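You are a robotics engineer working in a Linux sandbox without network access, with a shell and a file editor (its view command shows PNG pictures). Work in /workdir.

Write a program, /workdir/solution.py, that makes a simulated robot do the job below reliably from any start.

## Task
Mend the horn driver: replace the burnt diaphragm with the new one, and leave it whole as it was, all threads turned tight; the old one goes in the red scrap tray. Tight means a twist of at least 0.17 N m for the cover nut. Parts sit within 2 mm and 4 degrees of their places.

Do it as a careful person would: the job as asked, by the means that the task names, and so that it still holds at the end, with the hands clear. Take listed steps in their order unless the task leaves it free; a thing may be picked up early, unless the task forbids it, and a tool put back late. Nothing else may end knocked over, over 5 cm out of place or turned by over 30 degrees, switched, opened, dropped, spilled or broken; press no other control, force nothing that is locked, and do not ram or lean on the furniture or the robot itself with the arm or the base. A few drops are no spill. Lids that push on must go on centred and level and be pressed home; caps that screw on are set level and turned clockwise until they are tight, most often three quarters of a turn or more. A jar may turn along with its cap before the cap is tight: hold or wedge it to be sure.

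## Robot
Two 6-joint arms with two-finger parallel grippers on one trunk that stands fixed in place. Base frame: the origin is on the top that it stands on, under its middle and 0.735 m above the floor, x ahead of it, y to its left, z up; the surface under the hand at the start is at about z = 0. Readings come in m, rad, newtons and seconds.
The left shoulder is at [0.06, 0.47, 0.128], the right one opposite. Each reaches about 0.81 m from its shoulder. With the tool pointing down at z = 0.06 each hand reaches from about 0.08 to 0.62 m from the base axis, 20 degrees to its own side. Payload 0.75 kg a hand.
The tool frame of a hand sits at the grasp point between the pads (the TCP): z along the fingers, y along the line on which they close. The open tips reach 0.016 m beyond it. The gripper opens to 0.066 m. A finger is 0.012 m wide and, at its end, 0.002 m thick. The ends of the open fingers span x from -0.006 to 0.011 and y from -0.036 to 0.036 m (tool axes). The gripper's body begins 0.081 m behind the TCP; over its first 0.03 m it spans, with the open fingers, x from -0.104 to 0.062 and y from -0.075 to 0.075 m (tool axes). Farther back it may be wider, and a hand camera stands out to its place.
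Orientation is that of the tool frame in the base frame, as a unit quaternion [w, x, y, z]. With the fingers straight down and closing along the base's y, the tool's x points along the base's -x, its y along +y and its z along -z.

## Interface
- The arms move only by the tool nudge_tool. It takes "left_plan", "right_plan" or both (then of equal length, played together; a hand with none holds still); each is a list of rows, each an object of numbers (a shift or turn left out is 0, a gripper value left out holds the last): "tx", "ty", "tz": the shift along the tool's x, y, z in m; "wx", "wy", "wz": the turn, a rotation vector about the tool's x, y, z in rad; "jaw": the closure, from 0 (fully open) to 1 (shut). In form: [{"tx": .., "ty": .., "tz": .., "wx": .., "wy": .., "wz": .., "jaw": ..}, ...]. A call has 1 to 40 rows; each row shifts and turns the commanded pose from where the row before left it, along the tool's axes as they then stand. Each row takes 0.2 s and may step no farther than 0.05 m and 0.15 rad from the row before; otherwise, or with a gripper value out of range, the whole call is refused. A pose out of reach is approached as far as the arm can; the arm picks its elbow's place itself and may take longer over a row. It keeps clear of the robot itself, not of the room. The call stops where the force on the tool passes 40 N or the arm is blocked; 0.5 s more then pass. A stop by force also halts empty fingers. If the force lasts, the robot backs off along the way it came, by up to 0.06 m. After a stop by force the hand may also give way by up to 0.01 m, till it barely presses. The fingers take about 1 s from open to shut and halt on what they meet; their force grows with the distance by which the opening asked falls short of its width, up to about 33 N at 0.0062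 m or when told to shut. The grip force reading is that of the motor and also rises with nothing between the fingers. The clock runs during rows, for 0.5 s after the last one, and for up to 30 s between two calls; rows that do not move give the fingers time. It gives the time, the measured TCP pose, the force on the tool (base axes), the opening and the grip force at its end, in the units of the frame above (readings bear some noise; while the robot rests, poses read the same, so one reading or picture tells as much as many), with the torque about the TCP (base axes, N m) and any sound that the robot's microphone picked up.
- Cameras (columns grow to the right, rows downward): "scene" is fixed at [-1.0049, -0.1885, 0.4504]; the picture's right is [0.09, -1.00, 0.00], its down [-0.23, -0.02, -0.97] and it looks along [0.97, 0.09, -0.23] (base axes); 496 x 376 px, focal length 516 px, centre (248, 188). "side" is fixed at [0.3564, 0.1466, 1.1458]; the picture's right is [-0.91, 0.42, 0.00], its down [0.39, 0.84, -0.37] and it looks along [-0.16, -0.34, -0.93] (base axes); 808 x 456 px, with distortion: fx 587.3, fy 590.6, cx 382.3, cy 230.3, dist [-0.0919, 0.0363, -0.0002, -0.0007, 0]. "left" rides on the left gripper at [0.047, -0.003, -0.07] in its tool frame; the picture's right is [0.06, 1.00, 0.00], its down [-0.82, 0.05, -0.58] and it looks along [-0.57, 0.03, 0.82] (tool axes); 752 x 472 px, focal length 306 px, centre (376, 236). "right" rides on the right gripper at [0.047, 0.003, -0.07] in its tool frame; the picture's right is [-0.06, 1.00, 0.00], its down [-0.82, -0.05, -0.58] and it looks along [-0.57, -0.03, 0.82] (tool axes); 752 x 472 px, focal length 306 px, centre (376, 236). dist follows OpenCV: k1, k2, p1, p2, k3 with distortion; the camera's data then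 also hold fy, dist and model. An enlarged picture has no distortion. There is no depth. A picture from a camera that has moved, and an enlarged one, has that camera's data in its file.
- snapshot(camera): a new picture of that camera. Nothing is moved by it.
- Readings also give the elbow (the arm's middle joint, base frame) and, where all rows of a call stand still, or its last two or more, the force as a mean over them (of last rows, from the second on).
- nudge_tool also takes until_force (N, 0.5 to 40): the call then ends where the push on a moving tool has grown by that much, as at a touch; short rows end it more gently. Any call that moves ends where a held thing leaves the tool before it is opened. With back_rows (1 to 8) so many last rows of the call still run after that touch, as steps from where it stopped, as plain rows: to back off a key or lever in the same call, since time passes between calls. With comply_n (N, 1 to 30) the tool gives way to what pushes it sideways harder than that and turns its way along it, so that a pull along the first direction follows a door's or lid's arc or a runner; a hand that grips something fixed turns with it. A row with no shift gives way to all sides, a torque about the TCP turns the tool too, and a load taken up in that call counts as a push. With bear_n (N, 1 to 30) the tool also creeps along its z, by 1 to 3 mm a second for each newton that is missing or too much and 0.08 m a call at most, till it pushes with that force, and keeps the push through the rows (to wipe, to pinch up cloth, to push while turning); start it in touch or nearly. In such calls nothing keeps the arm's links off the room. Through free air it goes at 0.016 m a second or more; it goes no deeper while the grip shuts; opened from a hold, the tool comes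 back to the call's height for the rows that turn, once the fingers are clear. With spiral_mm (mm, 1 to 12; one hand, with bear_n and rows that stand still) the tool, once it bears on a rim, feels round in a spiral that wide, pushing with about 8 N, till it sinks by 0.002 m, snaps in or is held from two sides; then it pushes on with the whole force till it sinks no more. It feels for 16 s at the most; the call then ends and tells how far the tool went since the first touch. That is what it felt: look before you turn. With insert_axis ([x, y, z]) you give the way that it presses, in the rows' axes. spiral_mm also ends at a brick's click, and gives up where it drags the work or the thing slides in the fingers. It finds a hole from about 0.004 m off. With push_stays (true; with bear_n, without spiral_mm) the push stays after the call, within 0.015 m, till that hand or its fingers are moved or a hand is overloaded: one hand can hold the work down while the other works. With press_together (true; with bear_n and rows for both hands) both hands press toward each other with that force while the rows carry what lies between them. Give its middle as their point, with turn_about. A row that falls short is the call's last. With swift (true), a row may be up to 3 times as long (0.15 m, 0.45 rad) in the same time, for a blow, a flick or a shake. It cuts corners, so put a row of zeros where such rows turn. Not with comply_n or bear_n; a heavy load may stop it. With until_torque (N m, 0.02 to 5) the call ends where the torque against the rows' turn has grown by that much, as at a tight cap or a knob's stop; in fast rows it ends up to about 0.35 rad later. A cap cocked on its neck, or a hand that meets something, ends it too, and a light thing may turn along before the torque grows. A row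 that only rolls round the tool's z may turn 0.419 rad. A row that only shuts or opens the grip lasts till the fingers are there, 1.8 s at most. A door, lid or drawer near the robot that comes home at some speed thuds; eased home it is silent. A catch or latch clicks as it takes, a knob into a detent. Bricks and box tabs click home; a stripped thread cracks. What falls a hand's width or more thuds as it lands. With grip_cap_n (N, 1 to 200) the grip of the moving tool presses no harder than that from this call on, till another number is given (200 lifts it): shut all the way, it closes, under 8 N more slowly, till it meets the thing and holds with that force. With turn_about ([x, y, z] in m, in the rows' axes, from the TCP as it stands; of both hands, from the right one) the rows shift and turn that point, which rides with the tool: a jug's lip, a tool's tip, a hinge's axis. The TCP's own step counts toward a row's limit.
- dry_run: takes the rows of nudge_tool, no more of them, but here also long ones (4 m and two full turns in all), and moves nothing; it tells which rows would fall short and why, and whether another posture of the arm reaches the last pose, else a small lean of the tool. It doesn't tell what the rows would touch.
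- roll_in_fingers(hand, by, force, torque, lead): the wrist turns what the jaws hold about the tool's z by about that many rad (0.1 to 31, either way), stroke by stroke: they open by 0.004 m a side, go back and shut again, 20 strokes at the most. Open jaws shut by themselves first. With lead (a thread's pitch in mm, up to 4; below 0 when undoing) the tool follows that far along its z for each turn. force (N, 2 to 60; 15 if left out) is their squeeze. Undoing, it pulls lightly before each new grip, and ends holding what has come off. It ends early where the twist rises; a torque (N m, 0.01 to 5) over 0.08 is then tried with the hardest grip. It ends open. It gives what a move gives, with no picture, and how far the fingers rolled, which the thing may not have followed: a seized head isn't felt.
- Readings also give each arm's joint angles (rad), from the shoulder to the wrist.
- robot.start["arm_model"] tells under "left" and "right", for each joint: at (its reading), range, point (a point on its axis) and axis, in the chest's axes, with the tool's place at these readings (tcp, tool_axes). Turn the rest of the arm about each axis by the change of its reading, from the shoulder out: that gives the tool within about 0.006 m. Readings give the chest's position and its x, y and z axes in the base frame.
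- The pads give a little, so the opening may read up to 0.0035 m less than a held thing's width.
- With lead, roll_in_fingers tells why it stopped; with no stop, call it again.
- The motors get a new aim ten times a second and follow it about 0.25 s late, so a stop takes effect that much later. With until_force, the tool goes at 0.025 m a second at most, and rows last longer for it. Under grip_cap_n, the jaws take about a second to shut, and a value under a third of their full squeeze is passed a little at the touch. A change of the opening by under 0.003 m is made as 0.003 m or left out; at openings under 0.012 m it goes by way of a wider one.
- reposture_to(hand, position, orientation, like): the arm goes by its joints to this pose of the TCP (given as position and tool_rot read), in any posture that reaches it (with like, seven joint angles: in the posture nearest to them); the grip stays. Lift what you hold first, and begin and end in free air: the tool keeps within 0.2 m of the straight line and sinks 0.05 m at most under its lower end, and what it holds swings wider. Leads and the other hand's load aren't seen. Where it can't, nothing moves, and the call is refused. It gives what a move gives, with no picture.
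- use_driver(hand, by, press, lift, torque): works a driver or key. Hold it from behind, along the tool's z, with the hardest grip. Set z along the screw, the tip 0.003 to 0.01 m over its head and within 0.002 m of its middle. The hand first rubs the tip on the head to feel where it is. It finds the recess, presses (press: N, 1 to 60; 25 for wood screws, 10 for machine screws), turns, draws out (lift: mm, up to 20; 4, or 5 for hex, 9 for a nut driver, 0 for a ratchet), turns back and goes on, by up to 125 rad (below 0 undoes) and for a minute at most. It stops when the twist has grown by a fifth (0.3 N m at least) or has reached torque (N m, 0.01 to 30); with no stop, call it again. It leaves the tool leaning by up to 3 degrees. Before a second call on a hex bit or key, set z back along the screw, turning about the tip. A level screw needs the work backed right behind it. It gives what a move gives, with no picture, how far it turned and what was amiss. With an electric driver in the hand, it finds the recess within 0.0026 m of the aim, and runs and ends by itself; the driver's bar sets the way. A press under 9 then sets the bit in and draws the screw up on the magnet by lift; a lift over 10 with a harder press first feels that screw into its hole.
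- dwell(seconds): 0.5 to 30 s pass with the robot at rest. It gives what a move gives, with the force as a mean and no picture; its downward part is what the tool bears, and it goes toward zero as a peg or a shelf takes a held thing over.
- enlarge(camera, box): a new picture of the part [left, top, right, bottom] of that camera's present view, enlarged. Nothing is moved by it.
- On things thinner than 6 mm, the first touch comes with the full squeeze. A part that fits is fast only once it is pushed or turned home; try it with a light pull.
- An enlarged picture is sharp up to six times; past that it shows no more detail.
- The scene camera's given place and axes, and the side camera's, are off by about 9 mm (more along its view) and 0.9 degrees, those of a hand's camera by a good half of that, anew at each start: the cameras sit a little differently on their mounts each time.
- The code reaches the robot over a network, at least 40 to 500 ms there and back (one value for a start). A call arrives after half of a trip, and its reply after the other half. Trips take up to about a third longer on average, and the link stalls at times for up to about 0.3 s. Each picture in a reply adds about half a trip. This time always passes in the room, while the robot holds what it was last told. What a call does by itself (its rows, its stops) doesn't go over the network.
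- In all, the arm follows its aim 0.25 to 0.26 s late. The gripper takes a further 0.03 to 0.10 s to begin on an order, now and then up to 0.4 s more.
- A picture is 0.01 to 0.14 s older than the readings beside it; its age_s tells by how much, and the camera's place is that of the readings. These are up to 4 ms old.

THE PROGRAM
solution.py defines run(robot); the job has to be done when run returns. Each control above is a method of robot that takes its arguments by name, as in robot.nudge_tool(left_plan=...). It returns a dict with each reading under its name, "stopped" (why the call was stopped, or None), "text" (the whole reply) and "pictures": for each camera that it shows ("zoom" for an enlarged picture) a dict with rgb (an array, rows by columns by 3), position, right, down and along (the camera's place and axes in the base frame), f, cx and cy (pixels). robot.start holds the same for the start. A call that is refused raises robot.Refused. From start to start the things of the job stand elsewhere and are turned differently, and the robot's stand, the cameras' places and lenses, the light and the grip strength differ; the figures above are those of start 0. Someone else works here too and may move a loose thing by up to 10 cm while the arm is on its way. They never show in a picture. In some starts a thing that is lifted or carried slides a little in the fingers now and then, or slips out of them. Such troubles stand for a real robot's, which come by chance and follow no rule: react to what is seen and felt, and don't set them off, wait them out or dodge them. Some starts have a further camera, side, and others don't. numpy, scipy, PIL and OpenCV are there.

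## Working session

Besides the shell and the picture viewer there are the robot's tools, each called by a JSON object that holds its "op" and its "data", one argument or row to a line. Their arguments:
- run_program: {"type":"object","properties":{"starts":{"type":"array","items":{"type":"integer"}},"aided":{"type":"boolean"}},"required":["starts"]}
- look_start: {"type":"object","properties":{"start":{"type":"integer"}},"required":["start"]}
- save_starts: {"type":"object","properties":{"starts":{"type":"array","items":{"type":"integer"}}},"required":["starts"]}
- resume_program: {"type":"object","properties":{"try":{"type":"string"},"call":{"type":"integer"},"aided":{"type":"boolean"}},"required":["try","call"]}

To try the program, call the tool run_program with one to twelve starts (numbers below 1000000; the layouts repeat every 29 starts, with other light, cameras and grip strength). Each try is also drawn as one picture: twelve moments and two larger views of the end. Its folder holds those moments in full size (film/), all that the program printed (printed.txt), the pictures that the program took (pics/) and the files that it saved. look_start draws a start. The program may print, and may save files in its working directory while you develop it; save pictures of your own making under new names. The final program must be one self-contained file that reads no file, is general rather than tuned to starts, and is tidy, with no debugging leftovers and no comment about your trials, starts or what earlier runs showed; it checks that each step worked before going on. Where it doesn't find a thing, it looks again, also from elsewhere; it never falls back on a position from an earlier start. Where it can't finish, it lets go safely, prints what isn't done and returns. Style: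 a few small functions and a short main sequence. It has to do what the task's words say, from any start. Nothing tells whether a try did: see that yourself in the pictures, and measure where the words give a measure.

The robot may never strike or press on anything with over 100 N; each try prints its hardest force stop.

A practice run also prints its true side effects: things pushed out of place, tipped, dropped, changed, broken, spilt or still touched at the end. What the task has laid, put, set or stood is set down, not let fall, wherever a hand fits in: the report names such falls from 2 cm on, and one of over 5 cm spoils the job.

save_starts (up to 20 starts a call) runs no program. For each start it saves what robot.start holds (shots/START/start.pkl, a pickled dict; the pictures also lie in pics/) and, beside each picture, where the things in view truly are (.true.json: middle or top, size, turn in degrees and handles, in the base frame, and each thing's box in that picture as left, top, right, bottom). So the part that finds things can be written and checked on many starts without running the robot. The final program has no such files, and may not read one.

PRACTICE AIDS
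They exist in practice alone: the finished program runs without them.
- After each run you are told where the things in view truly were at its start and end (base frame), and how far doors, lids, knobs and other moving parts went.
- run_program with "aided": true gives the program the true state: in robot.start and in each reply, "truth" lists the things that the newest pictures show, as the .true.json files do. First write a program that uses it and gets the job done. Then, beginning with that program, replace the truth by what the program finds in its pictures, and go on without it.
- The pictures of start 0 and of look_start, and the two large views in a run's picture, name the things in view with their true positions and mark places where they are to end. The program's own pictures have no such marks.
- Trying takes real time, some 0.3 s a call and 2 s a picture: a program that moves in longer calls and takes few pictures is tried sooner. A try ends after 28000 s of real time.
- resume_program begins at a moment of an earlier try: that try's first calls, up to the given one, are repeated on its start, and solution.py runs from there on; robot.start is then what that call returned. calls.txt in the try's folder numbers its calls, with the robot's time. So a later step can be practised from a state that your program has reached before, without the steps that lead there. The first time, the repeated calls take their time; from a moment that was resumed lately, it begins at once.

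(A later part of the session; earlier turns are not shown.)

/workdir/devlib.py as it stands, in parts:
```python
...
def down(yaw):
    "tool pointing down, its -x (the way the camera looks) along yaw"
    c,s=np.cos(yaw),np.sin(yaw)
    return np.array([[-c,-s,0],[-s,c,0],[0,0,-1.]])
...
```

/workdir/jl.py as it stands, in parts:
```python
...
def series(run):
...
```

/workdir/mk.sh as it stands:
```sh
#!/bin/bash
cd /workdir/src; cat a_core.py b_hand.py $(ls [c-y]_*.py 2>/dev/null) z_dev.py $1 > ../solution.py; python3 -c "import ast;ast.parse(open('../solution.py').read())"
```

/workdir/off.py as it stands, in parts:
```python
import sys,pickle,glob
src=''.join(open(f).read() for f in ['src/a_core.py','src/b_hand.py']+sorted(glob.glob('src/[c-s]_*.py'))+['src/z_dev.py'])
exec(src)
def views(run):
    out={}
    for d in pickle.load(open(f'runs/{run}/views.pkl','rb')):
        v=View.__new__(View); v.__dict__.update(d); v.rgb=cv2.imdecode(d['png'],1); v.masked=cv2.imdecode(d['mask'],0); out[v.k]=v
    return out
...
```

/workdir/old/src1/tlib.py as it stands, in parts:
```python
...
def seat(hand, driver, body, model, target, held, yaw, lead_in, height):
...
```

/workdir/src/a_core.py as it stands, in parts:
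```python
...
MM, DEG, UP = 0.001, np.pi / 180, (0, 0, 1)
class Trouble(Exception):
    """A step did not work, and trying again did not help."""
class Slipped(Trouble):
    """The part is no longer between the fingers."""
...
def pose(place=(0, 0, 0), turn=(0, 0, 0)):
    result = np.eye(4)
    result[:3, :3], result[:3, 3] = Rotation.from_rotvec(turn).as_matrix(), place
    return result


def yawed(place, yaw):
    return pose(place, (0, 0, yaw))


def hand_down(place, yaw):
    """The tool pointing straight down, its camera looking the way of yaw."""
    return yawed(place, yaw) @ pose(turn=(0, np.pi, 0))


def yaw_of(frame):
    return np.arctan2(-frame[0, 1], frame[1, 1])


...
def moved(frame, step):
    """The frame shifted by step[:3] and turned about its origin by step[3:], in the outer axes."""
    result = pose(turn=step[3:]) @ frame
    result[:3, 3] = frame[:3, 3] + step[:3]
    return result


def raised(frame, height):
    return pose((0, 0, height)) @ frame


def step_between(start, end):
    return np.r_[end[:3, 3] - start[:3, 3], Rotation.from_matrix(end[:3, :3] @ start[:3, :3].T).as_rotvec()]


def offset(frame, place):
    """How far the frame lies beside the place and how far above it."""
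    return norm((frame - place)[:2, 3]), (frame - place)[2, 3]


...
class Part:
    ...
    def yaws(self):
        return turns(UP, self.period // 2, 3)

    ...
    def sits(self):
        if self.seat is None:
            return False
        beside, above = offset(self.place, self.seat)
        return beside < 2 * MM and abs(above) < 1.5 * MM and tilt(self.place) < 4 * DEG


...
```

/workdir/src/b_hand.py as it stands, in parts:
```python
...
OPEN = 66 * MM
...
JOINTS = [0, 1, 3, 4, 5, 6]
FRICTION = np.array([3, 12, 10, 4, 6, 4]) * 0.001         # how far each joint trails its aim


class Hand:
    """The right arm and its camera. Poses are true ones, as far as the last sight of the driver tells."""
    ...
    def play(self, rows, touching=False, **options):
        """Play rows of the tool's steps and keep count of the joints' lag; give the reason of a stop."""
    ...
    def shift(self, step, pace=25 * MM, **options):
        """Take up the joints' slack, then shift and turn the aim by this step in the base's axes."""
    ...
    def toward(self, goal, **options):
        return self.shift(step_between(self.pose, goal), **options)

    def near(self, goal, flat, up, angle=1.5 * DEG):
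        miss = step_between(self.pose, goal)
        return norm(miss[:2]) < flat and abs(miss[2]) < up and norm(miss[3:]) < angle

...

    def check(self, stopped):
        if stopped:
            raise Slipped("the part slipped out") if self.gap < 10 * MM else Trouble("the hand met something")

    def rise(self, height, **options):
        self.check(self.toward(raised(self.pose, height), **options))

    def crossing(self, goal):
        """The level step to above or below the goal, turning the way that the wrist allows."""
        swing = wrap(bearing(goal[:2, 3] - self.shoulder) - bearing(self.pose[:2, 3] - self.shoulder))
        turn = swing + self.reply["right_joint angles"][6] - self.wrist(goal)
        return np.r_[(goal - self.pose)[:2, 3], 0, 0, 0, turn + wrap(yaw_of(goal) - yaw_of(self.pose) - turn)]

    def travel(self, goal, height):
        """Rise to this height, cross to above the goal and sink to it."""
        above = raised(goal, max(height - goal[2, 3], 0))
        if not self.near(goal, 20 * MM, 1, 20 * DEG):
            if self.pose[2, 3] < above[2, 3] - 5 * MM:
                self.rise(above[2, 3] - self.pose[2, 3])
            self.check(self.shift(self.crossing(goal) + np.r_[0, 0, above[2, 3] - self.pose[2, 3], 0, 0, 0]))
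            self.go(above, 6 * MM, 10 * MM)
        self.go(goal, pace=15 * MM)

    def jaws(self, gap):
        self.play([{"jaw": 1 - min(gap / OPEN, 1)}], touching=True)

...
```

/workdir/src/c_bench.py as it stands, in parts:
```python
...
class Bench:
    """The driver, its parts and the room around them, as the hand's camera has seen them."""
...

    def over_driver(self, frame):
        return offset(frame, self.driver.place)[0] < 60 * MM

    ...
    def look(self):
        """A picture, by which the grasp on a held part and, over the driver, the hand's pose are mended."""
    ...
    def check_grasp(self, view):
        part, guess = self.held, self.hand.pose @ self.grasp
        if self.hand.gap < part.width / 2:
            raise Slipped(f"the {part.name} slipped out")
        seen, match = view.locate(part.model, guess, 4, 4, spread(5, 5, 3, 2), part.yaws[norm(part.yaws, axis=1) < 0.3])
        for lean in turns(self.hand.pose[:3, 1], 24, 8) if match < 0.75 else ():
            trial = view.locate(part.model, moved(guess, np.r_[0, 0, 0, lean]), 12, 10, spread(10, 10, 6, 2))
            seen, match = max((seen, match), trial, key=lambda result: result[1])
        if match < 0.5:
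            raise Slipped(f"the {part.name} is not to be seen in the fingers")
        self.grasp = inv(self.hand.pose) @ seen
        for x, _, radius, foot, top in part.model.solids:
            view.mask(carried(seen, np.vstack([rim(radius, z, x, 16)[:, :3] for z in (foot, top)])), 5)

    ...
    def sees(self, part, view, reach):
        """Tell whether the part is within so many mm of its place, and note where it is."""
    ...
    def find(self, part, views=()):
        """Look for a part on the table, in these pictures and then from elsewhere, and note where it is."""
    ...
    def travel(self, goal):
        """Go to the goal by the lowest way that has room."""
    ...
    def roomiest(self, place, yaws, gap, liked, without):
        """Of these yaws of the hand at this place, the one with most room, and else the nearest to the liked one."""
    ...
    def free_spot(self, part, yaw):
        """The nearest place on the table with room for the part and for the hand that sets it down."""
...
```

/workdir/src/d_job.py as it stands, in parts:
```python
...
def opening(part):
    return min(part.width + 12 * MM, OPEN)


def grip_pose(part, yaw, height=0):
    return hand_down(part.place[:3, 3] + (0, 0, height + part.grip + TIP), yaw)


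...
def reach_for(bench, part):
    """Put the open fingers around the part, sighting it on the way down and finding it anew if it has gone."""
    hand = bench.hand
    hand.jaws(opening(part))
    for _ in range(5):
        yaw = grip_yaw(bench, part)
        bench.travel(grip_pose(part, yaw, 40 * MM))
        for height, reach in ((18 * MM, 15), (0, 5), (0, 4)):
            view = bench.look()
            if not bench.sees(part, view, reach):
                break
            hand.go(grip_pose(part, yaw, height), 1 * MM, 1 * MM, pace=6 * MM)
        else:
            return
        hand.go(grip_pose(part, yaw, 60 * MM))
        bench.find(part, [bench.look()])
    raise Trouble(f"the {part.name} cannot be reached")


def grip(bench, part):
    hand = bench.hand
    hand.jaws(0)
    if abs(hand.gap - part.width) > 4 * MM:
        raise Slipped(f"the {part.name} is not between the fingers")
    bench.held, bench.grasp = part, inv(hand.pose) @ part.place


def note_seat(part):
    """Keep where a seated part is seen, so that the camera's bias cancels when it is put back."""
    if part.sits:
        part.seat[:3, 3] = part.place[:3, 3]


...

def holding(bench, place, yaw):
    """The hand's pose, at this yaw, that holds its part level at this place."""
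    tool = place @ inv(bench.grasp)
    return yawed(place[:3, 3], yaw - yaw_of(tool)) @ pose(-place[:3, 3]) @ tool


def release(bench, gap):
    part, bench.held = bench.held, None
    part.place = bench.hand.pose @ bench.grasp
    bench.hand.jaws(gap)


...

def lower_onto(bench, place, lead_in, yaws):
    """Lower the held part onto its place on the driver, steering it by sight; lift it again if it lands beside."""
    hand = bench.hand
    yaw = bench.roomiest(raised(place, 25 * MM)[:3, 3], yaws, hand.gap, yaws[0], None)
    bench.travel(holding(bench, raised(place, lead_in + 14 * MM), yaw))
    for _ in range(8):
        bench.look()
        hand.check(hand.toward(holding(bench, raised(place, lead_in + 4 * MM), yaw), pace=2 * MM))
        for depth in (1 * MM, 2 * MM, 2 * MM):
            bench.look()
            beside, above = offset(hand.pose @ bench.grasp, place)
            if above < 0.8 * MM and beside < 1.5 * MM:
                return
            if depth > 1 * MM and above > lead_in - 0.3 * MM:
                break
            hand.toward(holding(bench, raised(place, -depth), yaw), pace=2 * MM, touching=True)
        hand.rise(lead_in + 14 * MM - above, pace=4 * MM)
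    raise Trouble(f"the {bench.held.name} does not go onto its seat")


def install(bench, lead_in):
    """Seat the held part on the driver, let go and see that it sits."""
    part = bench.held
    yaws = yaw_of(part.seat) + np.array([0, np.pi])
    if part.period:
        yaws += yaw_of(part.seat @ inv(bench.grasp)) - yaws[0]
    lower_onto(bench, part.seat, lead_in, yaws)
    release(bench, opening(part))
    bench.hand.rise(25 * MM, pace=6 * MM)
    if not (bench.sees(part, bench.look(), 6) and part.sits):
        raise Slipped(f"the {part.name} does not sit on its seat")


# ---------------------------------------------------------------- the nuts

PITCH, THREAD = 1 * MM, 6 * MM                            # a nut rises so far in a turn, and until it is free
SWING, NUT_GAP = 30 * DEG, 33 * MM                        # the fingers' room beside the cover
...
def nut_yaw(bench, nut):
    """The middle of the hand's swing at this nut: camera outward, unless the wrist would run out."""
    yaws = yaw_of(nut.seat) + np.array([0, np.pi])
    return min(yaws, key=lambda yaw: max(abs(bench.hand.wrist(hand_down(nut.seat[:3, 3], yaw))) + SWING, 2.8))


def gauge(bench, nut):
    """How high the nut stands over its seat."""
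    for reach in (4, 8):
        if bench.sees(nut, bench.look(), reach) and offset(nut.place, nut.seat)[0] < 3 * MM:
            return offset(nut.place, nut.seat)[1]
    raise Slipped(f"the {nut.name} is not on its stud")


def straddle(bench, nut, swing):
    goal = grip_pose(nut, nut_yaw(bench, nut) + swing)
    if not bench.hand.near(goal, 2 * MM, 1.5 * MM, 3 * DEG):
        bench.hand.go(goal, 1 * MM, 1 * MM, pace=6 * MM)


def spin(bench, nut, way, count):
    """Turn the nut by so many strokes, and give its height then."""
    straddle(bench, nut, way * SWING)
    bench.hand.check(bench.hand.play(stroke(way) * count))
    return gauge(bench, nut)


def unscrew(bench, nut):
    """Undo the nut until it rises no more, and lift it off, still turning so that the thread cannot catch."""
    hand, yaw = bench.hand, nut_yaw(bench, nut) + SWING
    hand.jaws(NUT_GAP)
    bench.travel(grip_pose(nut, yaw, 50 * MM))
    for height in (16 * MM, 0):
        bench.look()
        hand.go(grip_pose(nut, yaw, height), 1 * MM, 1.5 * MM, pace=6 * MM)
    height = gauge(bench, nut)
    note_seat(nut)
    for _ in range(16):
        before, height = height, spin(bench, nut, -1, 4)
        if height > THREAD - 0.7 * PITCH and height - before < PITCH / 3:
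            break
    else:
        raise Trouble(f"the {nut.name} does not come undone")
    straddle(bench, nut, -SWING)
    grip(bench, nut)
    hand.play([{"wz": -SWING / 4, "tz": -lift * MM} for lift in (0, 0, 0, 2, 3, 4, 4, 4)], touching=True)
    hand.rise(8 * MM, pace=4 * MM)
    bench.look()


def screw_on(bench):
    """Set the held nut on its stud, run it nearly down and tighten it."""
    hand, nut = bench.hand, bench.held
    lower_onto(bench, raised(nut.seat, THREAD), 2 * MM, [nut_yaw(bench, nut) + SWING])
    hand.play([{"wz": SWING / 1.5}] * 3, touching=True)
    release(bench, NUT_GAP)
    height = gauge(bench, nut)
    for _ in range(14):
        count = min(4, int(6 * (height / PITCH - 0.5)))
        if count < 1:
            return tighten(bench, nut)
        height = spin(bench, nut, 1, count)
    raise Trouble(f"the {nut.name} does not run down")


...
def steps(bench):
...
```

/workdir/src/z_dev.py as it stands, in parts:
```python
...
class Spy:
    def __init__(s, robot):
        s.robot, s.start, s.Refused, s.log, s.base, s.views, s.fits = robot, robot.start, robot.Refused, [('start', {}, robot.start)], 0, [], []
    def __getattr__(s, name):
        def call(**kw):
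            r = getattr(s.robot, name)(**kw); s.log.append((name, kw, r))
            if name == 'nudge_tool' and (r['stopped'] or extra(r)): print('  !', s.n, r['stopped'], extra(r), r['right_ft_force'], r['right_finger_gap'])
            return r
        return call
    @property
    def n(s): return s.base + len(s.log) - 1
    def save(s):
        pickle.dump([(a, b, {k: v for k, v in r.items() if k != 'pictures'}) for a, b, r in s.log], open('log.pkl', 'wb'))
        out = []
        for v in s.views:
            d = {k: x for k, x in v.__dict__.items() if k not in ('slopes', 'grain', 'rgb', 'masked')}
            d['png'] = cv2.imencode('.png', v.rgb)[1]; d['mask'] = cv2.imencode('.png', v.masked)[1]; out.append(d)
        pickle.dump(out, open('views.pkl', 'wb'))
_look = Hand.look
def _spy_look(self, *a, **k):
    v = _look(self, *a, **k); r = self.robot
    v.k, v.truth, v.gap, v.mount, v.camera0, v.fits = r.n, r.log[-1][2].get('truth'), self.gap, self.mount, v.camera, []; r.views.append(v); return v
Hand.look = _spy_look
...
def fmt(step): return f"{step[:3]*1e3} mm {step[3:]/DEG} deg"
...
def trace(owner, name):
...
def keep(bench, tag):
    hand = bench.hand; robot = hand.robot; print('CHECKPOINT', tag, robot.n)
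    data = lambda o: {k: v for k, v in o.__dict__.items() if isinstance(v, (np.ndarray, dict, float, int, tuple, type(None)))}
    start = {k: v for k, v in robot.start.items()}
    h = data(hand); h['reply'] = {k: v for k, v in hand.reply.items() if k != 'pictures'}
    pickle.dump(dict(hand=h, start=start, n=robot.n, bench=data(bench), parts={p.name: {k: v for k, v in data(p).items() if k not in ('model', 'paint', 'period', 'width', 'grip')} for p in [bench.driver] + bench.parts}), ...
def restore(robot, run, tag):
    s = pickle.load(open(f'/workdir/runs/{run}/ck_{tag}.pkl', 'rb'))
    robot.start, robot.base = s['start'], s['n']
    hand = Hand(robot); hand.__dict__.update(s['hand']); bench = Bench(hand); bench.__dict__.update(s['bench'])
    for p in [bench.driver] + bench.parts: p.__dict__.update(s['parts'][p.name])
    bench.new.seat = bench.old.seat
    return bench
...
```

```bash
cd /workdir && cat > /tmp/st.py <<'E'
exec(open('jl.py').read())
S=series('017_start4')
for s in S:
    if 240<=s['k']<=300: print(s['k'],len(s['rows']),'z',round(s['z']*1e3,1),'F',s['F'],'e',s['e']*1e3,'dq',s['dq']*1e3,'tau',s['tau'][:5])
print(S[-20]['J'])
E
python3 /tmp/st.py | cut -c1-220
```

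```text
241 5 z 123.4 F [-0.5, 0.3, -3.2] e [ -2.08 -10.58  21.87   6.63 -23.67  -9.13] dq [   2. -131. -153.    3.  283.   -3.] tau [-0.17 -0.78 -0.63 -0.04  0.23]
242 12 z 126.5 F [-2.2, -5.0, -1.2] e [ -3.56  16.47  12.48  -0.33 -22.47  -0.35] dq [-372.  356. -452.   75.   82. 1096.] tau [-0.43 -0.4  -1.77 -0.12 -0.98]
243 2 z 122.5 F [0.7, 5.9, 1.2] e [  1.84  -4.83  28.33  -7.89 -32.66   3.69] dq [ 27.   0.  12. -61. -18.  47.] tau [-0.23  0.41  1.93 -0.16  1.07]
244 3 z 99.4 F [0.3, 0.6, 2.8] e [ -1.42   9.53  36.41  -6.76 -40.41   2.22] dq [  0.  31.  36.  -9. -68.   4.] tau [ 0.1   1.06  0.88 -0.02  0.02]
246 7 z 85.7 F [-0.5, 1.0, 2.2] e [  0.53  15.49  24.31  -1.59 -26.07  -4.04] dq [  3.  16.  28. -15. -36.  12.] tau [-0.27  0.79  0.74 -0.17  0.03]
248 6 z 77.8 F [-0.4, -3.4, 7.9] e [ -1.21  20.92  30.69  -0.38 -34.81  -4.21] dq [ -2.   7.  16.   3. -27.  -5.] tau [ 0.14  2.86  0.86  0.11 -0.88]
250 1 z 77.8 F [-0.6, -1.6, -1.1] e [ -0.24  21.15  30.39  -2.43 -34.34  -2.56] dq [ 0.  0.  0.  4.  0. -2.] tau [-0.12 -0.41 -0.73 -0.03 -0.21]
251 6 z 97.8 F [0.0, 2.2, -3.2] e [ -0.28  -8.53   9.95  -2.5  -22.92  -2.04] dq [ -1. -21. -38.   0.  70.  -4.] tau [-0.22 -1.08 -0.07 -0.04  0.59]
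253 1 z 100.1 F [-0.6, -0.2, -2.3] e [ -0.88  -7.04  16.03  -2.19 -28.53  -2.61] dq [ 0. -2. -7.  0.  7.  0.] tau [-0.24 -0.77 -0.57 -0.07  0.11]
254 2 z 120.3 F [0.1, 1.5, -3.8] e [ -2.08  -9.86   9.61  -1.46 -20.39  -4.12] dq [  0. -21. -40.   0.  65.   0.] tau [-0.1  -1.4  -0.52 -0.02  0.44]
255 10 z 121.3 F [2.3, 2.8, 0.4] e [  5.07   6.49  24.23   0.39 -16.65   2.25] dq [  42. -713.  750.   -6.  -63.   56.] tau [0.28 0.24 1.2  0.38 0.77]
256 5 z 65.0 F [0.4, 1.0, 2.3] e [ -3.73  31.86  23.88   1.82 -39.64  -9.52] dq [  19.  111.  131.   -7. -210.   23.] tau [0.03 0.37 0.81 0.05 0.06]
258 5 z 40.7 F [0.0, 1.0, 2.5] e [ -4.38  26.72  20.47   1.98 -29.25  -6.7 ] dq [  -6.   72.   40.    4. -113.   -9.] tau [-0.08  0.46  0.85  0.06  0.08]
259 2 z 43.1 F [0.1, 0.9, -3.9] e [ -1.27  12.32  10.69  -1.94 -24.65   3.54] dq [-1. -5. -5.  2.  5.  0.] tau [-0.04 -0.57 -0.44  0.01  0.3 ]
260 2 z 44.5 F [0.3, -0.1, -3.8] e [ -0.03  14.27  13.38  -1.25 -29.46  -1.66] dq [ 1. -2. -2. -6.  7. 11.] tau [ 0.1  -0.62 -0.78 -0.02  0.12]
262 5 z 22.6 F [-0.3, 0.6, 2.7] e [ -3.86  32.45  21.59  -2.6  -33.79  -0.25] dq [   7.   66.   39.    2. -101.    7.] tau [-0.12  0.42  0.64  0.01 -0.05]
263 2 z 24.2 F [0.9, 0.0, -4.0] e [ -6.1   18.02   7.66   1.03 -28.57 -11.  ] dq [ -3. -10.   0.  -9.   7.   3.] tau [ 0.21 -0.61 -0.65  0.06  0.18]
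264 2 z 24.6 F [-0.1, -0.6, -1.2] e [ -6.01  23.97   7.89   0.98 -31.37 -10.68] dq [ 0.  0. -2.  9. -3. -9.] tau [-0.06 -0.43 -0.64  0.07 -0.26]
266 1 z 25.3 F [0.1, -1.2, 1.3] e [ -5.2   22.66  12.3   -0.93 -32.    -8.51] dq [ 0.  0. -4.  0.  0.  0.] tau [ 0.09  0.2  -0.13  0.03 -0.17]
267 6 z 44.2 F [-0.4, 1.3, -5.3] e [ -1.31  12.78   8.6    2.23 -25.48  -7.86] dq [ -2. -58. -33.   0.  97.  -7.] tau [-0.12 -0.74 -0.57 -0.11  0.44]
269 5 z 120.2 F [0.8, 0.8, -4.0] e [ -7.61   4.57   8.37   3.39 -14.11 -18.43] dq [   2. -164. -166.    5.  332.   -7.] tau [ 0.12 -0.64 -0.72  0.14  0.31]
270 10 z 120.5 F [-1.5, -5.0, -2.1] e [-4.5  15.31 -1.03  0.64 -9.94 -7.63] dq [ -44.  710. -759.   -7.   52.  -62.] tau [-0.14 -0.79 -1.98 -0.17 -0.93]
271 2 z 111.6 F [-0.5, 0.5, 1.9] e [  0.35  14.05  20.6    1.26 -27.57  -0.5 ] dq [-12.   6.  23.  11. -35.  -4.] tau [-0.22  0.67  0.53 -0.07 -0.04]
273 6 z 99.6 F [0.5, 1.4, 1.3] e [  6.51  14.03  24.91  -1.82 -28.76   0.97] dq [  0.  19.  14. -12. -33.   7.] tau [ 0.1   0.43  0.67 -0.01  0.15]
275 10 z 93.3 F [1.5, -2.1, 23.3] e [ 10.11  36.8   44.46   3.36 -41.46  -0.96] dq [  0.   0.  22.   3. -45.   2.] tau [ 0.78  9.17  5.63  0.46 -0.68]
277 5 z 104.8 F [0.5, -0.7, -3.9] e [  1.45  -4.98  16.03   0.7  -27.03  -3.7 ] dq [  2.   0. -40.   0.  50.  -4.] tau [ 0.23 -1.5  -1.15  0.12  0.01]
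279 7 z 94.8 F [1.6, 7.9, -1.4] e [  6.37 -14.4   32.21  -2.92 -35.24   2.15] dq [  5.  -5.  42.   0. -43.   4.] tau [-0.09 -0.48  1.94 -0.01  1.44]
281 10 z 91.0 F [-2.4, -5.5, 22.1] e [ -1.27  35.71  34.36   2.61 -42.49   0.76] dq [  2. -16.  39.   0. -54.   1.] tau [-0.47  8.4   3.99 -0.1  -1.43]
283 9 z 90.1 F [-1.9, -6.9, 21.5] e [ -1.56  38.5   37.37   4.48 -45.41  -0.34] dq [-11.  -5.  10.  21. -18. -24.] tau [-0.24  8.12  3.46  0.06 -1.63]
285 9 z 82.3 F [0.1, -1.7, 13.1] e [ -2.2   25.95  30.86   5.51 -30.67  -6.67] dq [ -8.  10.  12.  23. -26. -14.] tau [ 0.18  5.    2.88  0.15 -0.49]
286 5 z 96.3 F [0.8, 0.1, -4.7] e [  3.82 -11.11  12.01  -4.36 -20.47   1.04] dq [  0. -14. -29.   3.  40.  -3.] tau [ 0.3  -1.79 -1.13  0.2   0.14]
288 4 z 93.4 F [1.7, 6.8, -1.4] e [ -3.17  -9.92  30.05  11.29 -28.36 -14.01] dq [ -68.  -40.   75.  152.  -91. -138.] tau [ 0.02 -0.43  1.72 -0.05  1.26]
290 12 z 87.3 F [-0.9, -3.8, 19.0] e [  0.61  38.24  38.42   0.11 -33.35 -21.07] dq [ -6.   2.  26.  26. -50. -14.] tau [ 0.    7.34  4.1  -0.46 -0.59]
292 5 z 100.8 F [0.6, 1.1, -4.6] e [  2.73 -13.28  18.95   2.56 -25.05  -4.49] dq [ -1.  -9. -39.  -2.  47.   7.] tau [ 0.18 -1.7  -0.84  0.13  0.31]
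294 8 z 92.8 F [1.3, 6.8, -1.1] e [  1.89 -12.71  32.93   4.85 -33.75  -8.16] dq [ -4.  -7.  42.  11. -37. -28.] tau [-0.11 -0.31  1.77 -0.16  1.21]
296 12 z 80.6 F [-0.3, -4.1, 13.1] e [  4.49  24.27  38.69   3.65 -39.31 -14.35] dq [  0.  11.  32.  10. -56. -11.] tau [ 0.25  4.81  2.21 -0.21 -0.76]
298 7 z 79.9 F [0.7, 2.0, 8.2] e [ -4.71  10.65  31.89   6.78 -30.57 -20.49] dq [ -73.  -23.   68.  219.  -61. -216.] tau [ 0.08  3.15  2.91 -0.51  0.35]
300 7 z 79.5 F [-2.1, -1.9, 12.3] e [ -3.38  33.28  27.16   1.64 -24.92 -37.38] dq [ -77.    3.   56.  235.  -12. -230.] tau [-0.61  4.61  2.56 -0.98 -0.64]
[[-0.4  -0.01 -0.1  -0.16 -0.08 -0.  ]
 [ 0.09 -0.04 -0.31  0.06 -0.18 -0.  ]
 [ 0.   -0.41 -0.29  0.03 -0.02 -0.  ]
 [ 0.   -0.96 -0.96  0.27 -0.91 -0.12]
 [ 0.    0.29  0.29  0.86  0.37  0.16]
 [ 1.    0.    0.   -0.43  0.17 -0.98]]
```

```bash
cd /workdir && mkdir -p old/src2 && cp src/*.py old/src2/ && python3 - <<'E'
import re
def sub(f,a,b):
    s=open(f).read(); assert s.count(a)==1,(f,a,s.count(a)); open(f,'w').write(s.replace(a,b))
H='src/b_hand.py'; B='src/c_bench.py'; J='src/d_job.py'; Z='src/z_dev.py'
sub(H,'''FRICTION = np.array([3, 12, 10, 4, 6, 4]) * 0.001         # how far each joint trails its aim
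''','''FRICTION = np.array([3, 12, 10, 4, 6, 4]) * 0.001         # how far each joint trails its aim
NIMBLE = [1, 3, 4, 5]                                     # of these joints, the shoulder and the wrist's three
''')
s=open(H).read()
a=s.index('    def near(self'); b=s.index('    def check(self')
s=s[:a]+'''    def eased(self, frame, goal):
        """The step that brings a frame riding on the tool to a goal close by, letting it lean a little.

        Base and elbow stick and slip by millimetres, so only the shoulder and the wrist take part.
        """
        jacobian = self.jacobian()[:, NIMBLE]
        effect = np.r_[jacobian[:3] + np.cross(jacobian[3:].T, (frame - self.pose)[:3, 3]).T, jacobian[5:]]
        return jacobian @ np.linalg.solve(effect, step_between(frame, goal)[[0, 1, 2, 5]])

    def near(self, goal, distance, turn=1.5 * DEG):
        miss = step_between(self.pose, goal)
        return norm(miss[:3]) < distance and norm(miss[3:5]) < 2.5 * DEG and abs(miss[5]) < turn

    def go(self, goal, within=3 * MM, **options):
        """Move through free air until the hand is this near to the goal, or as near as a few tries bring it."""
        for _ in range(4):
            if self.near(goal, within):
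                return
            step = self.eased(self.pose, goal) if self.near(goal, 5 * MM, np.pi) else step_between(self.pose, goal)
            self.check(self.shift(step, **options))
        if not self.near(goal, 12 * MM, 5 * DEG):
            raise Trouble("the hand does not get where it should")

'''+s[b:]
s=s.replace("if not self.near(goal, 20 * MM, 1, 20 * DEG):","if offset(self.pose, goal)[0] > 20 * MM or abs(self.crossing(goal)[5]) > 20 * DEG:").replace("self.go(above, 6 * MM, 10 * MM)","self.go(above, 8 * MM)")
open(H,'w').write(s)
sub(B,'''    def over_driver(self''','''    @property
    def load(self):
        """The pose of the held part."""
        return self.hand.pose @ self.grasp

    def over_driver(self''')
sub(B,"part, guess = self.held, self.hand.pose @ self.grasp","part, guess = self.held, self.load")
sub(J,"hand.go(grip_pose(part, yaw, height), 1 * MM, 1 * MM, pace=6 * MM)","hand.go(grip_pose(part, yaw, height), 3 * MM if height else 0.8 * MM, pace=6 * MM)")
sub(J,"    part.place = bench.hand.pose @ bench.grasp\n","    part.place = bench.load\n")
s=open(J).read()
a=s.index('def lower_onto'); b=s.index('def install')
s=s[:a]+'''def sink(bench, place, lead_in):
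    """Lower the held part in short steps, centring it by sight before each; tell whether it got down."""
    hand, heights = bench.hand, [np.inf, np.inf]
    for _ in range(24):
        bench.look()
        beside, above = offset(bench.load, place)
        print('      sink', fmt(step_between(place, bench.load)), hand.reply['right_ft_force'], hand.lag * 1e3)
        if above < 0.8 * MM:
            return beside < 1.5 * MM
        if beside < 0.7 * MM or above < lead_in:
            if heights[-2] - above < 1 * MM:
                break
            heights.append(above)
            above = max(above - 4 * MM, -1 * MM)
        hand.check(hand.shift(hand.eased(bench.load, raised(place, above)), pace=2 * MM))
    return False


def lower_onto(bench, place, lead_in, yaws):
    """Bring the held part down onto its place on the driver; lift it again if it lands beside."""
    hand = bench.hand
    yaw = bench.roomiest(raised(place, 25 * MM)[:3, 3], yaws, hand.gap, yaws[0], None)
    for _ in range(4):
        bench.travel(holding(bench, raised(place, lead_in + 16 * MM), yaw))
        bench.look()
        home = holding(bench, place, yaw)
        hand.go(moved(home, hand.eased(hand.pose, raised(hand.pose, lead_in + 7 * MM))), pace=3 * MM)
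        if sink(bench, home @ bench.grasp, lead_in):
            return
    raise Trouble(f"the {bench.held.name} does not go onto its seat")


'''+s[b:]
s=s.replace('''    if not bench.hand.near(goal, 2 * MM, 1.5 * MM, 3 * DEG):
        bench.hand.go(goal, 1 * MM, 1 * MM, pace=6 * MM)
''','''    if not bench.hand.near(goal, 1.5 * MM, 3 * DEG):
        bench.hand.go(goal, 0.8 * MM, pace=6 * MM)
''')
a=s.index('def unscrew'); b=s.index('def screw_on')
s=s[:a]+'''def unscrew(bench, nut):
    """Undo the nut by a good turn more than it takes to rise off its thread, and lift it from the stud."""
    hand, yaw = bench.hand, nut_yaw(bench, nut) + SWING
    hand.jaws(NUT_GAP)
    bench.travel(grip_pose(nut, yaw, 50 * MM))
    for height in (16 * MM, 0):
        bench.look()
        hand.go(grip_pose(nut, yaw, height), 3 * MM if height else 1.5 * MM, pace=6 * MM)
    gauge(bench, nut)
    note_seat(nut)
    if not any(spin(bench, nut, -1, 4) > THREAD - 0.6 * PITCH for _ in range(14)):
        raise Trouble(f"the {nut.name} does not come undone")
    for _ in range(2):
        spin(bench, nut, -1, 4)
    straddle(bench, nut, -SWING)
    grip(bench, nut)
    hand.play([{"wz": -SWING / 1.5}] * 3, touching=True)
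    hand.check(hand.shift(hand.eased(hand.pose, raised(hand.pose, 8 * MM)), pace=2 * MM))
    hand.rise(12 * MM, pace=4 * MM)
    bench.look()


'''+s[b:]
open(J,'w').write(s)
# dev memory
s=open(Z).read()
s=s.replace("r = getattr(s.robot, name)(**kw); s.log.append((name, kw, r))","r = getattr(s.robot, name)(**kw); s.log.append((name, kw, {k: v for k, v in r.items() if k != 'pictures'}))")
a=s.index("        out = []\n"); b=s.index("_look = Hand.look")
s=s[:a]+'''        s.pack(0); pickle.dump(s.views, open('views.pkl', 'wb'))
    def pack(s, keep):
        for i, v in enumerate(s.views[:len(s.views) - keep]):
            if isinstance(v, dict): continue
            d = {k: x for k, x in v.__dict__.items() if k not in ('slopes', 'grain', 'rgb', 'masked')}
            d['png'] = cv2.imencode('.png', v.rgb)[1]; d['mask'] = cv2.imencode('.png', v.masked)[1]; s.views[i] = d
'''+s[b:]
s=s.replace("r.views.append(v); return v","r.views.append(v); r.pack(2); return v")
open(Z,'w').write(s)
E
grep -n "near(\|\.go(" src/*.py | cut -c1-170
cat > src/t9.py <<'E'
RESUME = ('017_start4', 5)
def main(robot):
    for n in ('find_driver', 'square_up', 'find', 'travel'): trace(Bench, n)
    for n in ('reach_for', 'grip', 'set_down', 'lower_onto', 'install', 'gauge', 'unscrew', 'tighten', 'release', 'recover'): trace(globals(), n)
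    bench = restore(robot, RESUME[0], RESUME[1]) if RESUME else Bench(Hand(robot))
    for k, (name, step) in enumerate(steps(bench)):
        if RESUME and k <= RESUME[1]: continue
        print('=====', k, name); step(); keep(bench, k)
    print('ALL DONE')
E
./mk.sh t9.py; tail -5 runs/017_start4/calls.txt; sed -n 250,254p runs/017_start4/calls.txt
```

```text
src/a_core.py:303:    def edges_near(self, pixels, normals, reach):
src/a_core.py:350:            distances, weights = view.edges_near(pixels, normals, reach)
src/b_hand.py:92:    def near(self, goal, distance, turn=1.5 * DEG):
src/b_hand.py:99:            if self.near(goal, within):
src/b_hand.py:101:            step = self.eased(self.pose, goal) if self.near(goal, 5 * MM, np.pi) else step_between(self.pose, goal)
src/b_hand.py:103:        if not self.near(goal, 12 * MM, 5 * DEG):
src/b_hand.py:126:            self.go(above, 8 * MM)
src/b_hand.py:127:        self.go(goal, pace=15 * MM)
src/d_job.py:33:            hand.go(grip_pose(part, yaw, height), 3 * MM if height else 0.8 * MM, pace=6 * MM)
src/d_job.py:36:        hand.go(grip_pose(part, yaw, 60 * MM))
src/d_job.py:79:    hand.go(raised(goal, 8 * MM), pace=10 * MM)
src/d_job.py:134:        hand.go(moved(home, hand.eased(hand.pose, raised(hand.pose, lead_in + 7 * MM))), pace=3 * MM)
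src/d_job.py:182:    if not bench.hand.near(goal, 1.5 * MM, 3 * DEG):
src/d_job.py:183:        bench.hand.go(goal, 0.8 * MM, pace=6 * MM)
src/d_job.py:200:        hand.go(grip_pose(nut, yaw, height), 3 * MM if height else 1.5 * MM, pace=6 * MM)
322 787.7 s nudge_tool
323 788.1 s snapshot
324 790.4 s nudge_tool
325 790.7 s snapshot
326 794.0 s nudge_tool
250 618.5 s nudge_tool
251 620.5 s nudge_tool
252 620.9 s snapshot
253 622.5 s nudge_tool
254 624.2 s nudge_tool
```

```bash
cd /workdir && python3 - <<'E'
J='src/d_job.py'
s=open(J).read()
a=s.index('def holding'); b=s.index('def sink')
s=s[:a]+'''def holding(bench, place, height=0):
    """The hand's pose that holds its part so high over this place."""
    return raised(place, height) @ inv(bench.grasp)


def facing(bench, spot, yaw):
    """The held part standing level on this spot, turned as it is when the hand has this yaw."""
    return yawed(spot, yaw - yaw_of(inv(bench.grasp)))


def release(bench, gap):
    bench.held.place, bench.held = bench.load, None
    bench.hand.jaws(gap)


def set_down(bench, place):
    """Stand the held part on this place below the hand, and see that it stays."""
    hand, part = bench.hand, bench.held
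    hand.go(holding(bench, place, 8 * MM), pace=10 * MM)
    bench.look()
    hand.toward(holding(bench, place, -1.5 * MM), pace=2 * MM, touching=True)
    release(bench, opening(part))
    hand.rise(40 * MM, pace=8 * MM)
    if not bench.sees(part, bench.look(), 6):
        raise Slipped(f"the {part.name} did not stay where it was put")


def park(bench):
    yaw = yaw_of(bench.hand.pose)
    place = facing(bench, bench.free_spot(bench.held, yaw), yaw)
    bench.travel(holding(bench, place, 30 * MM))
    set_down(bench, place)


def scrap(bench):
    hand, tray = bench.hand, bench.tray
    for _ in range(4):
        yaws = yaw_of(tray.place) + np.array([0.5, -0.5]) * np.pi
        yaw = bench.roomiest(tray.place[:3, 3] + (0, 0, 30 * MM), yaws, OPEN, yaw_of(hand.pose), tray)
        bench.travel(holding(bench, facing(bench, tray.place[:3, 3], yaw), 70 * MM))
        view = bench.look()
        if bench.sees(tray, view, 15):
            return set_down(bench, facing(bench, tray.place[:3, 3] + (0, 0, 4 * MM), yaw))
        bench.find(tray, [view])
    raise Trouble("the scrap tray cannot be reached")


'''+s[b:]
a=s.index('def lower_onto'); b=s.index('# ---------------------------------------------------------------- the nuts')
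s=s[:a]+'''def lower_onto(bench, place, lead_in):
    """Bring the held part down onto its place on the driver; lift it again if it lands beside."""
    hand = bench.hand
    for _ in range(4):
        bench.travel(holding(bench, place, lead_in + 16 * MM))
        bench.look()
        way_down = hand.eased(raised(hand.pose, lead_in + 7 * MM))
        hand.go(moved(holding(bench, place), way_down), pace=3 * MM)
        if sink(bench, place, lead_in):
            return
    raise Trouble(f"the {bench.held.name} does not go onto its seat")


def install(bench, lead_in):
    """Seat the held part on the driver, let go and see that it sits."""
    part, spot = bench.held, bench.held.seat[:3, 3]
    yaws = yaw_of(holding(bench, part.seat) if part.period else part.seat) + np.array([0, np.pi])
    yaw = bench.roomiest(spot + (0, 0, 25 * MM), yaws, bench.hand.gap, yaws[0], None)
    lower_onto(bench, facing(bench, spot, yaw), lead_in)
    release(bench, opening(part))
    bench.hand.rise(25 * MM, pace=6 * MM)
    if not (bench.sees(part, bench.look(), 6) and part.sits):
        raise Slipped(f"the {part.name} does not sit on its seat")


'''+s[b:]
s=s.replace("lower_onto(bench, raised(nut.seat, THREAD), 2 * MM, [nut_yaw(bench, nut) + SWING])","lower_onto(bench, facing(bench, nut.seat[:3, 3] + (0, 0, THREAD), nut_yaw(bench, nut) + SWING), 2 * MM)")
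s=s.replace("hand.eased(bench.load, raised(place, above))","hand.eased(raised(place, above), bench.load)").replace("hand.eased(hand.pose, raised(hand.pose, 8 * MM))","hand.eased(raised(hand.pose, 8 * MM))")
s=s.replace("way_down = hand","way_up = hand").replace("place), way_down)","place), way_up)")
open(J,'w').write(s)
H='src/b_hand.py'
s=open(H).read()
s=s.replace('''def eased(self, frame, goal):
        """The step that brings a frame riding on the tool to a goal close by, letting it lean a little.''','''def eased(self, goal, frame=None):
        """The step that brings the tool, or a frame riding on it, to a goal close by, letting it lean a little.''').replace("        jacobian = self.jacobian()[:, NIMBLE]\n","        jacobian, frame = self.jacobian()[:, NIMBLE], self.pose if frame is None else frame\n").replace("self.eased(self.pose, goal)","self.eased(goal)")
open(H,'w').write(s)
E
python3 - <<'E'
exec(open('/workdir/src/a_core.py').read())
# check facing's algebra
g=inv(hand_down((0,0,.03),0.7)@pose(turn=(0.03,-0.05,0)))@yawed((0,0,0),2.0)
p=yawed((0,0,0),-1.0-yaw_of(inv(g))); print(yaw_of(p@inv(g)))
E
./mk.sh t9.py
```

```text
-1.0
```

{"op": "resume_program", "data": {
  "try": "017_start4",
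  "call": 252,
  "aided": true
}}

```text
start 4: the program ran to its end; ended at 752 s after 109 calls; force stops 0; side effects: none; picture: runs/018_start4/film.png
truly, at the start (base frame, m): new diaphragm middle [0.02, -0.187, 0.011], turned -57.0 degrees; back cover middle [0.145, -0.074, 0.073], turned -45.0 degrees; cover nut middle [0.114, -0.043, 0.072], turned -45.0 degrees; cover nut middle [0.176, -0.105, 0.072], turned -45.0 degrees; red scrap tray top [0.293, -0.237, 0.004], turned -45.0 degrees; red scrap tray middle [0.293, -0.237, 0.015], turned -45.0 degrees; leaflet middle [0.29, 0.098, 0.133], turned -52.0 degrees
truly, at the end (base frame, m): new diaphragm middle [0.145, -0.074, 0.064], turned -143.0 degrees; back cover middle [0.145, -0.074, 0.073], turned -45.0 degrees; cover nut middle [0.114, -0.043, 0.078], turned -78.0 degrees; cover nut middle [0.164, -0.211, 0.007], turned -40.0 degrees; burnt diaphragm middle [0.292, -0.236, 0.015], turned -135.0 degrees; red scrap tray top [0.294, -0.236, 0.004], turned -45.0 degrees; leaflet middle [0.29, 0.098, 0.133], turned -52.0 degrees; red scrap tray middle [0.294, -0.236, 0.015], turned -45.0 degrees
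===== 7 tighten the first nut
<run_path>.Trouble: the hand does not get where it should
```

```bash
cd /workdir; grep -v check_grasp runs/018_start4/trace.txt | cut -c1-200 | head -120
```

```text
===== 6 put the cover on
256 travel  t 627.1 [  95.58 -283.36   69.72] yaw -45 F [0.7, 0.7, 3.0] gap 0.0654 err [-0.72  1.44  2.62] mm [2.54 1.19 0.31] deg
    257 sees COVER 15 0.95 [-0.44 -0.01 -0.46] mm [-0.07  0.47 -0.52] deg at [  94.78 -285.15    1.44]
    259 sees COVER 5 0.96 [-0.43 -0.23  0.17] mm [0.06 0.21 0.24] deg at [  94.34 -285.38    1.62]
    264 sees COVER 4 0.94 [0.09 0.12 0.13] mm [ 0.23 -0.06  0.17] deg at [  94.43 -285.26    1.75]
267 reach_for cover t 637.1 [  94.48 -285.56   27.52] yaw -45 F [0.0, -2.2, 0.2] gap 0.0654 err [-0.72  1.44  2.62] mm [2.54 1.19 0.31] deg
268 grip cover t 638.6 [  94.48 -285.66   27.42] yaw -45 F [-0.1, -1.2, 0.1] gap 0.057 err [-0.72  1.44  2.62] mm [2.54 1.19 0.31] deg
274 travel  t 646.7 [149.88 -78.26 114.52] yaw -45 F [-1.4, -4.8, -1.1] gap 0.057 err [-0.72  1.44  2.62] mm [2.54 1.19 0.31] deg
      sink [ 1.07  1.02 21.6 ] mm [ 3.03 -0.74 -0.05] deg [1.8, 7.9, -0.9] [ 0.9  -4.65  1.42 -1.45  3.11 -1.09]
      sink [-0.63  1.11 21.29] mm [ 3.06 -0.38 -0.02] deg [1.7, 6.0, -0.8] [ 0.95 -0.57 -1.39 -1.64  6.   -0.64]
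      sink [ 0.27 -0.39 21.32] mm [ 2.69 -0.51  0.11] deg [0.6, 4.4, -1.2] [ 0.24  0.47  0.37 -1.67  3.44  2.77]
      sink [-0.56  0.89 19.08] mm [ 2.72 -0.27  0.  ] deg [-1.3, -3.5, -0.4] [ 0.66 12.   -0.96 -2.08 -1.76  4.  ]
      sink [-0.18 -0.75 19.04] mm [ 2.31 -0.12 -0.06] deg [-0.2, 0.5, -1.7] [ 2.96 -0.52  0.83 -4.    0.31  4.  ]
      sink [ 0.94  0.98 19.19] mm [ 2.82 -0.25 -0.06] deg [0.7, 4.7, -1.5] [ 0.14 -0.58  0.43  1.28 -0.15 -3.41]
      sink [ 0.59 -0.43 19.26] mm [ 2.46 -0.15 -0.03] deg [0.3, 1.3, -1.9] [ 0.24 -0.25  0.09  4.    3.37 -4.  ]
      sink [ 0.52 -0.84 19.36] mm [ 2.37 -0.02 -0.08] deg [-0.4, -2.7, -2.3] [ 1.12  0.06 -0.19  3.74 -6.   -1.96]
      sink [-0.28  1.28 19.51] mm [ 2.88  0.18 -0.02] deg [-0.4, 5.1, -1.0] [ 0.25  0.41 -0.3  -0.45  1.02 -2.86]
      sink [-0.   -0.31 19.58] mm [2.63 0.27 0.05] deg [0.7, 2.3, -1.8] [ 1.06  0.54 -0.67 -4.    4.05  3.89]
      sink [ 0.43  1.28 17.48] mm [ 2.83  0.3  -0.08] deg [-0.4, -1.5, 0.3] [ 0.75 12.   -0.64 -0.38  1.42  3.32]
      sink [-0.03 -0.63 17.45] mm [ 2.38  0.41 -0.07] deg [-0.3, -0.3, -1.1] [-0.06 -0.37  0.57  2.34  0.19 -4.  ]
      sink [ 0.1  -0.07 13.67] mm [ 2.18  0.51 -0.01] deg [-1.0, -3.1, 0.9] [ 0.46 11.27 -2.09  1.14 -1.49 -1.32]
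      sink [ 0.23  0.73 10.89] mm [ 2.04  0.56 -0.12] deg [0.1, -0.9, 1.4] [-0.24 12.    0.54  1.21 -3.22 -2.99]
      sink [-0.19 -0.84  6.75] mm [ 1.23  0.99 -0.26] deg [0.3, -0.4, 1.3] [ 0.47 10.55 -2.14  0.83  1.87 -4.  ]
      sink [-0.13  0.64  4.79] mm [1.48 1.03 0.09] deg [-1.3, -1.8, 2.5] [-0.48 12.    0.22 -1.85 -4.23 -1.28]
      sink [-0.21 -0.7   0.92] mm [0.88 1.03 0.22] deg [-1.3, -4.4, -0.3] [ 1.2   8.76  1.51 -3.87 -5.69  4.  ]
      sink [0.28 0.6  0.5 ] mm [0.96 0.29 0.07] deg [-0.8, -1.6, 2.9] [ 0.88 12.    0.28 -2.19 -4.4   2.2 ]
312 lower_onto  t 672.9 [150.47 -76.81  86.27] yaw -45 F [-0.8, -1.6, 2.9] gap 0.057 err [-0.73  1.59  2.27] mm [2.44 1.04 0.29] deg
313 release  t 674.5 [150.47 -76.81  86.27] yaw -45 F [-1.0, -1.0, -0.9] gap 0.066 err [-0.73  1.59  2.27] mm [2.44 1.04 0.29] deg
    315 sees COVER 6 0.88 [-0.08 -0.05 -0.62] mm [-0.62  0.07 -0.19] deg at [149.97 -76.27  60.06]
315 install  t 676.3 [150.83 -77.54 107.98] yaw -45 F [0.0, 1.7, -2.7] gap 0.066 err [-0.77  1.36  2.28] mm [2.36 1.2  0.35] deg
CHECKPOINT 6 315
===== 7 tighten the first nut
320 travel  t 694.2 [ -64.07 -125.44   57.78] yaw -96 F [1.6, -4.7, 0.1] gap 0.036 err [-0.77  1.36  2.28] mm [2.36 1.2  0.35] deg
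    321 sees NUT 15 1.0 [0.22 1.24 0.59] mm [ 0.21 -0.36 -0.38] deg at [ -64.14 -122.87   -1.01]
    323 sees NUT 5 1.0 [-0.18 -0.42  0.1 ] mm [ 0.28 -0.2  -0.11] deg at [ -64.32 -123.29   -0.92]
    327 sees NUT 4 1.0 [-0.37 -0.35 -0.03] mm [-0.05  0.13 -0.1 ] deg at [ -64.69 -123.64   -0.94]
327 reach_for first nut t 699.8 [ -64.97 -123.54   17.98] yaw -96 F [2.3, -3.8, 2.2] gap 0.036 err [-0.77  1.36  2.28] mm [2.36 1.2  0.35] deg
328 grip first nut t 701.3 [ -65.17 -123.04   17.68] yaw -96 F [0.4, -2.2, 1.4] gap 0.024 err [-0.77  1.36  2.28] mm [2.36 1.2  0.35] deg
335 travel  t 719.5 [119.13 -45.74 110.58] yaw -15 F [-0.5, -6.4, -1.3] gap 0.024 err [-0.77  1.36  2.28] mm [2.36 1.2  0.35] deg
      sink [-1.12  0.99  7.87] mm [0.64 0.02 2.73] deg [1.7, 7.1, -0.8] [ -0.11 -12.    10.    -4.    -6.    -4.  ]
      sink [-0.03 -0.55  7.18] mm [ 0.19 -0.43  0.24] deg [0.3, 0.4, 0.1] [-0.75  1.6  -3.28 -0.58  6.    4.  ]
      sink [0.25 2.15 5.65] mm [ 0.92 -0.55  0.16] deg [0.3, 0.7, 1.9] [-0.19 12.   -2.94  0.95  6.    4.  ]
      sink [-0.11 -1.2   3.54] mm [ 0.28 -0.55 -0.21] deg [-0.6, 3.3, -0.3] [-1.23 -0.68 -6.32  1.95  6.   -0.79]
      sink [-0.    0.03  3.04] mm [ 0.67 -0.62 -0.05] deg [-0.1, 0.1, 0.0] [ 0.31  1.12 -3.69  0.66 -0.4  -4.  ]
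      sink [ 0.14 -0.01 -0.15] mm [-0.42 -0.51 -0.26] deg [-0.6, -1.6, 8.7] [ 1.18 12.   -3.86 -2.29  0.11 -0.77]
348 lower_onto  t 728.2 [117.34 -45.64  91.08] yaw -16 F [-0.6, -1.6, 8.7] gap 0.0237 err [-1.46  1.36  2.48] mm [2.15 1.28 0.41] deg
350 release  t 731.4 [117.64 -45.14  90.88] yaw -75 F [-0.5, -3.3, -1.5] gap 0.033 err [-1.46  1.36  2.48] mm [2.15 1.28 0.41] deg
    351 sees NUT 4 0.91 [ 0.2  -0.03  0.09] mm [-0.39 -0.05  1.75] deg at [118.33 -45.79  71.94]
351 gauge first nut -> 5.73 t 731.4 [117.73 -45.16  90.77] yaw -75 F [-0.5, -3.3, -1.5] gap 0.033 err [-1.37  1.34  2.37] mm [2.18 1.11 0.47] deg
    357 sees NUT 4 1.0 [-0.26 -0.14 -0.5 ] mm [-0.32  0.46 11.89] deg at [118.07 -45.93  71.44]
357 gauge first nut -> 5.22 t 747.5 [117.86 -46.05  88.06] yaw -15 F [0.3, 0.0, -0.2] gap 0.0327 err [-1.64  1.15  2.66] mm [2.14 1.34 0.48] deg
Traceback (most recent call last):
  File "solution.py", line 1107, in run
    try: main(spy)
         ~~~~^^^^^
  File "solution.py", line 1120, in main
    print('=====', k, name); step(); keep(bench, k)
                             ~~~~^^
  File "solution.py", line 1009, in move
    return deliver(bench)
  File "solution.py", line 976, in screw_on
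    height = spin(bench, nut, 1, count)
  File "solution.py", line 938, in spin
    straddle(bench, nut, way * SWING)
    ~~~~~~~~^^^^^^^^^^^^^^^^^^^^^^^^^
  File "solution.py", line 933, in straddle
    bench.hand.go(goal, 0.8 * MM, pace=6 * MM)
    ~~~~~~~~~~~~~^^^^^^^^^^^^^^^^^^^^^^^^^^^^^
  File "solution.py", line 468, in go
    raise Trouble("the hand does not get where it should")
<run_path>.Trouble: the hand does not get where it should
```

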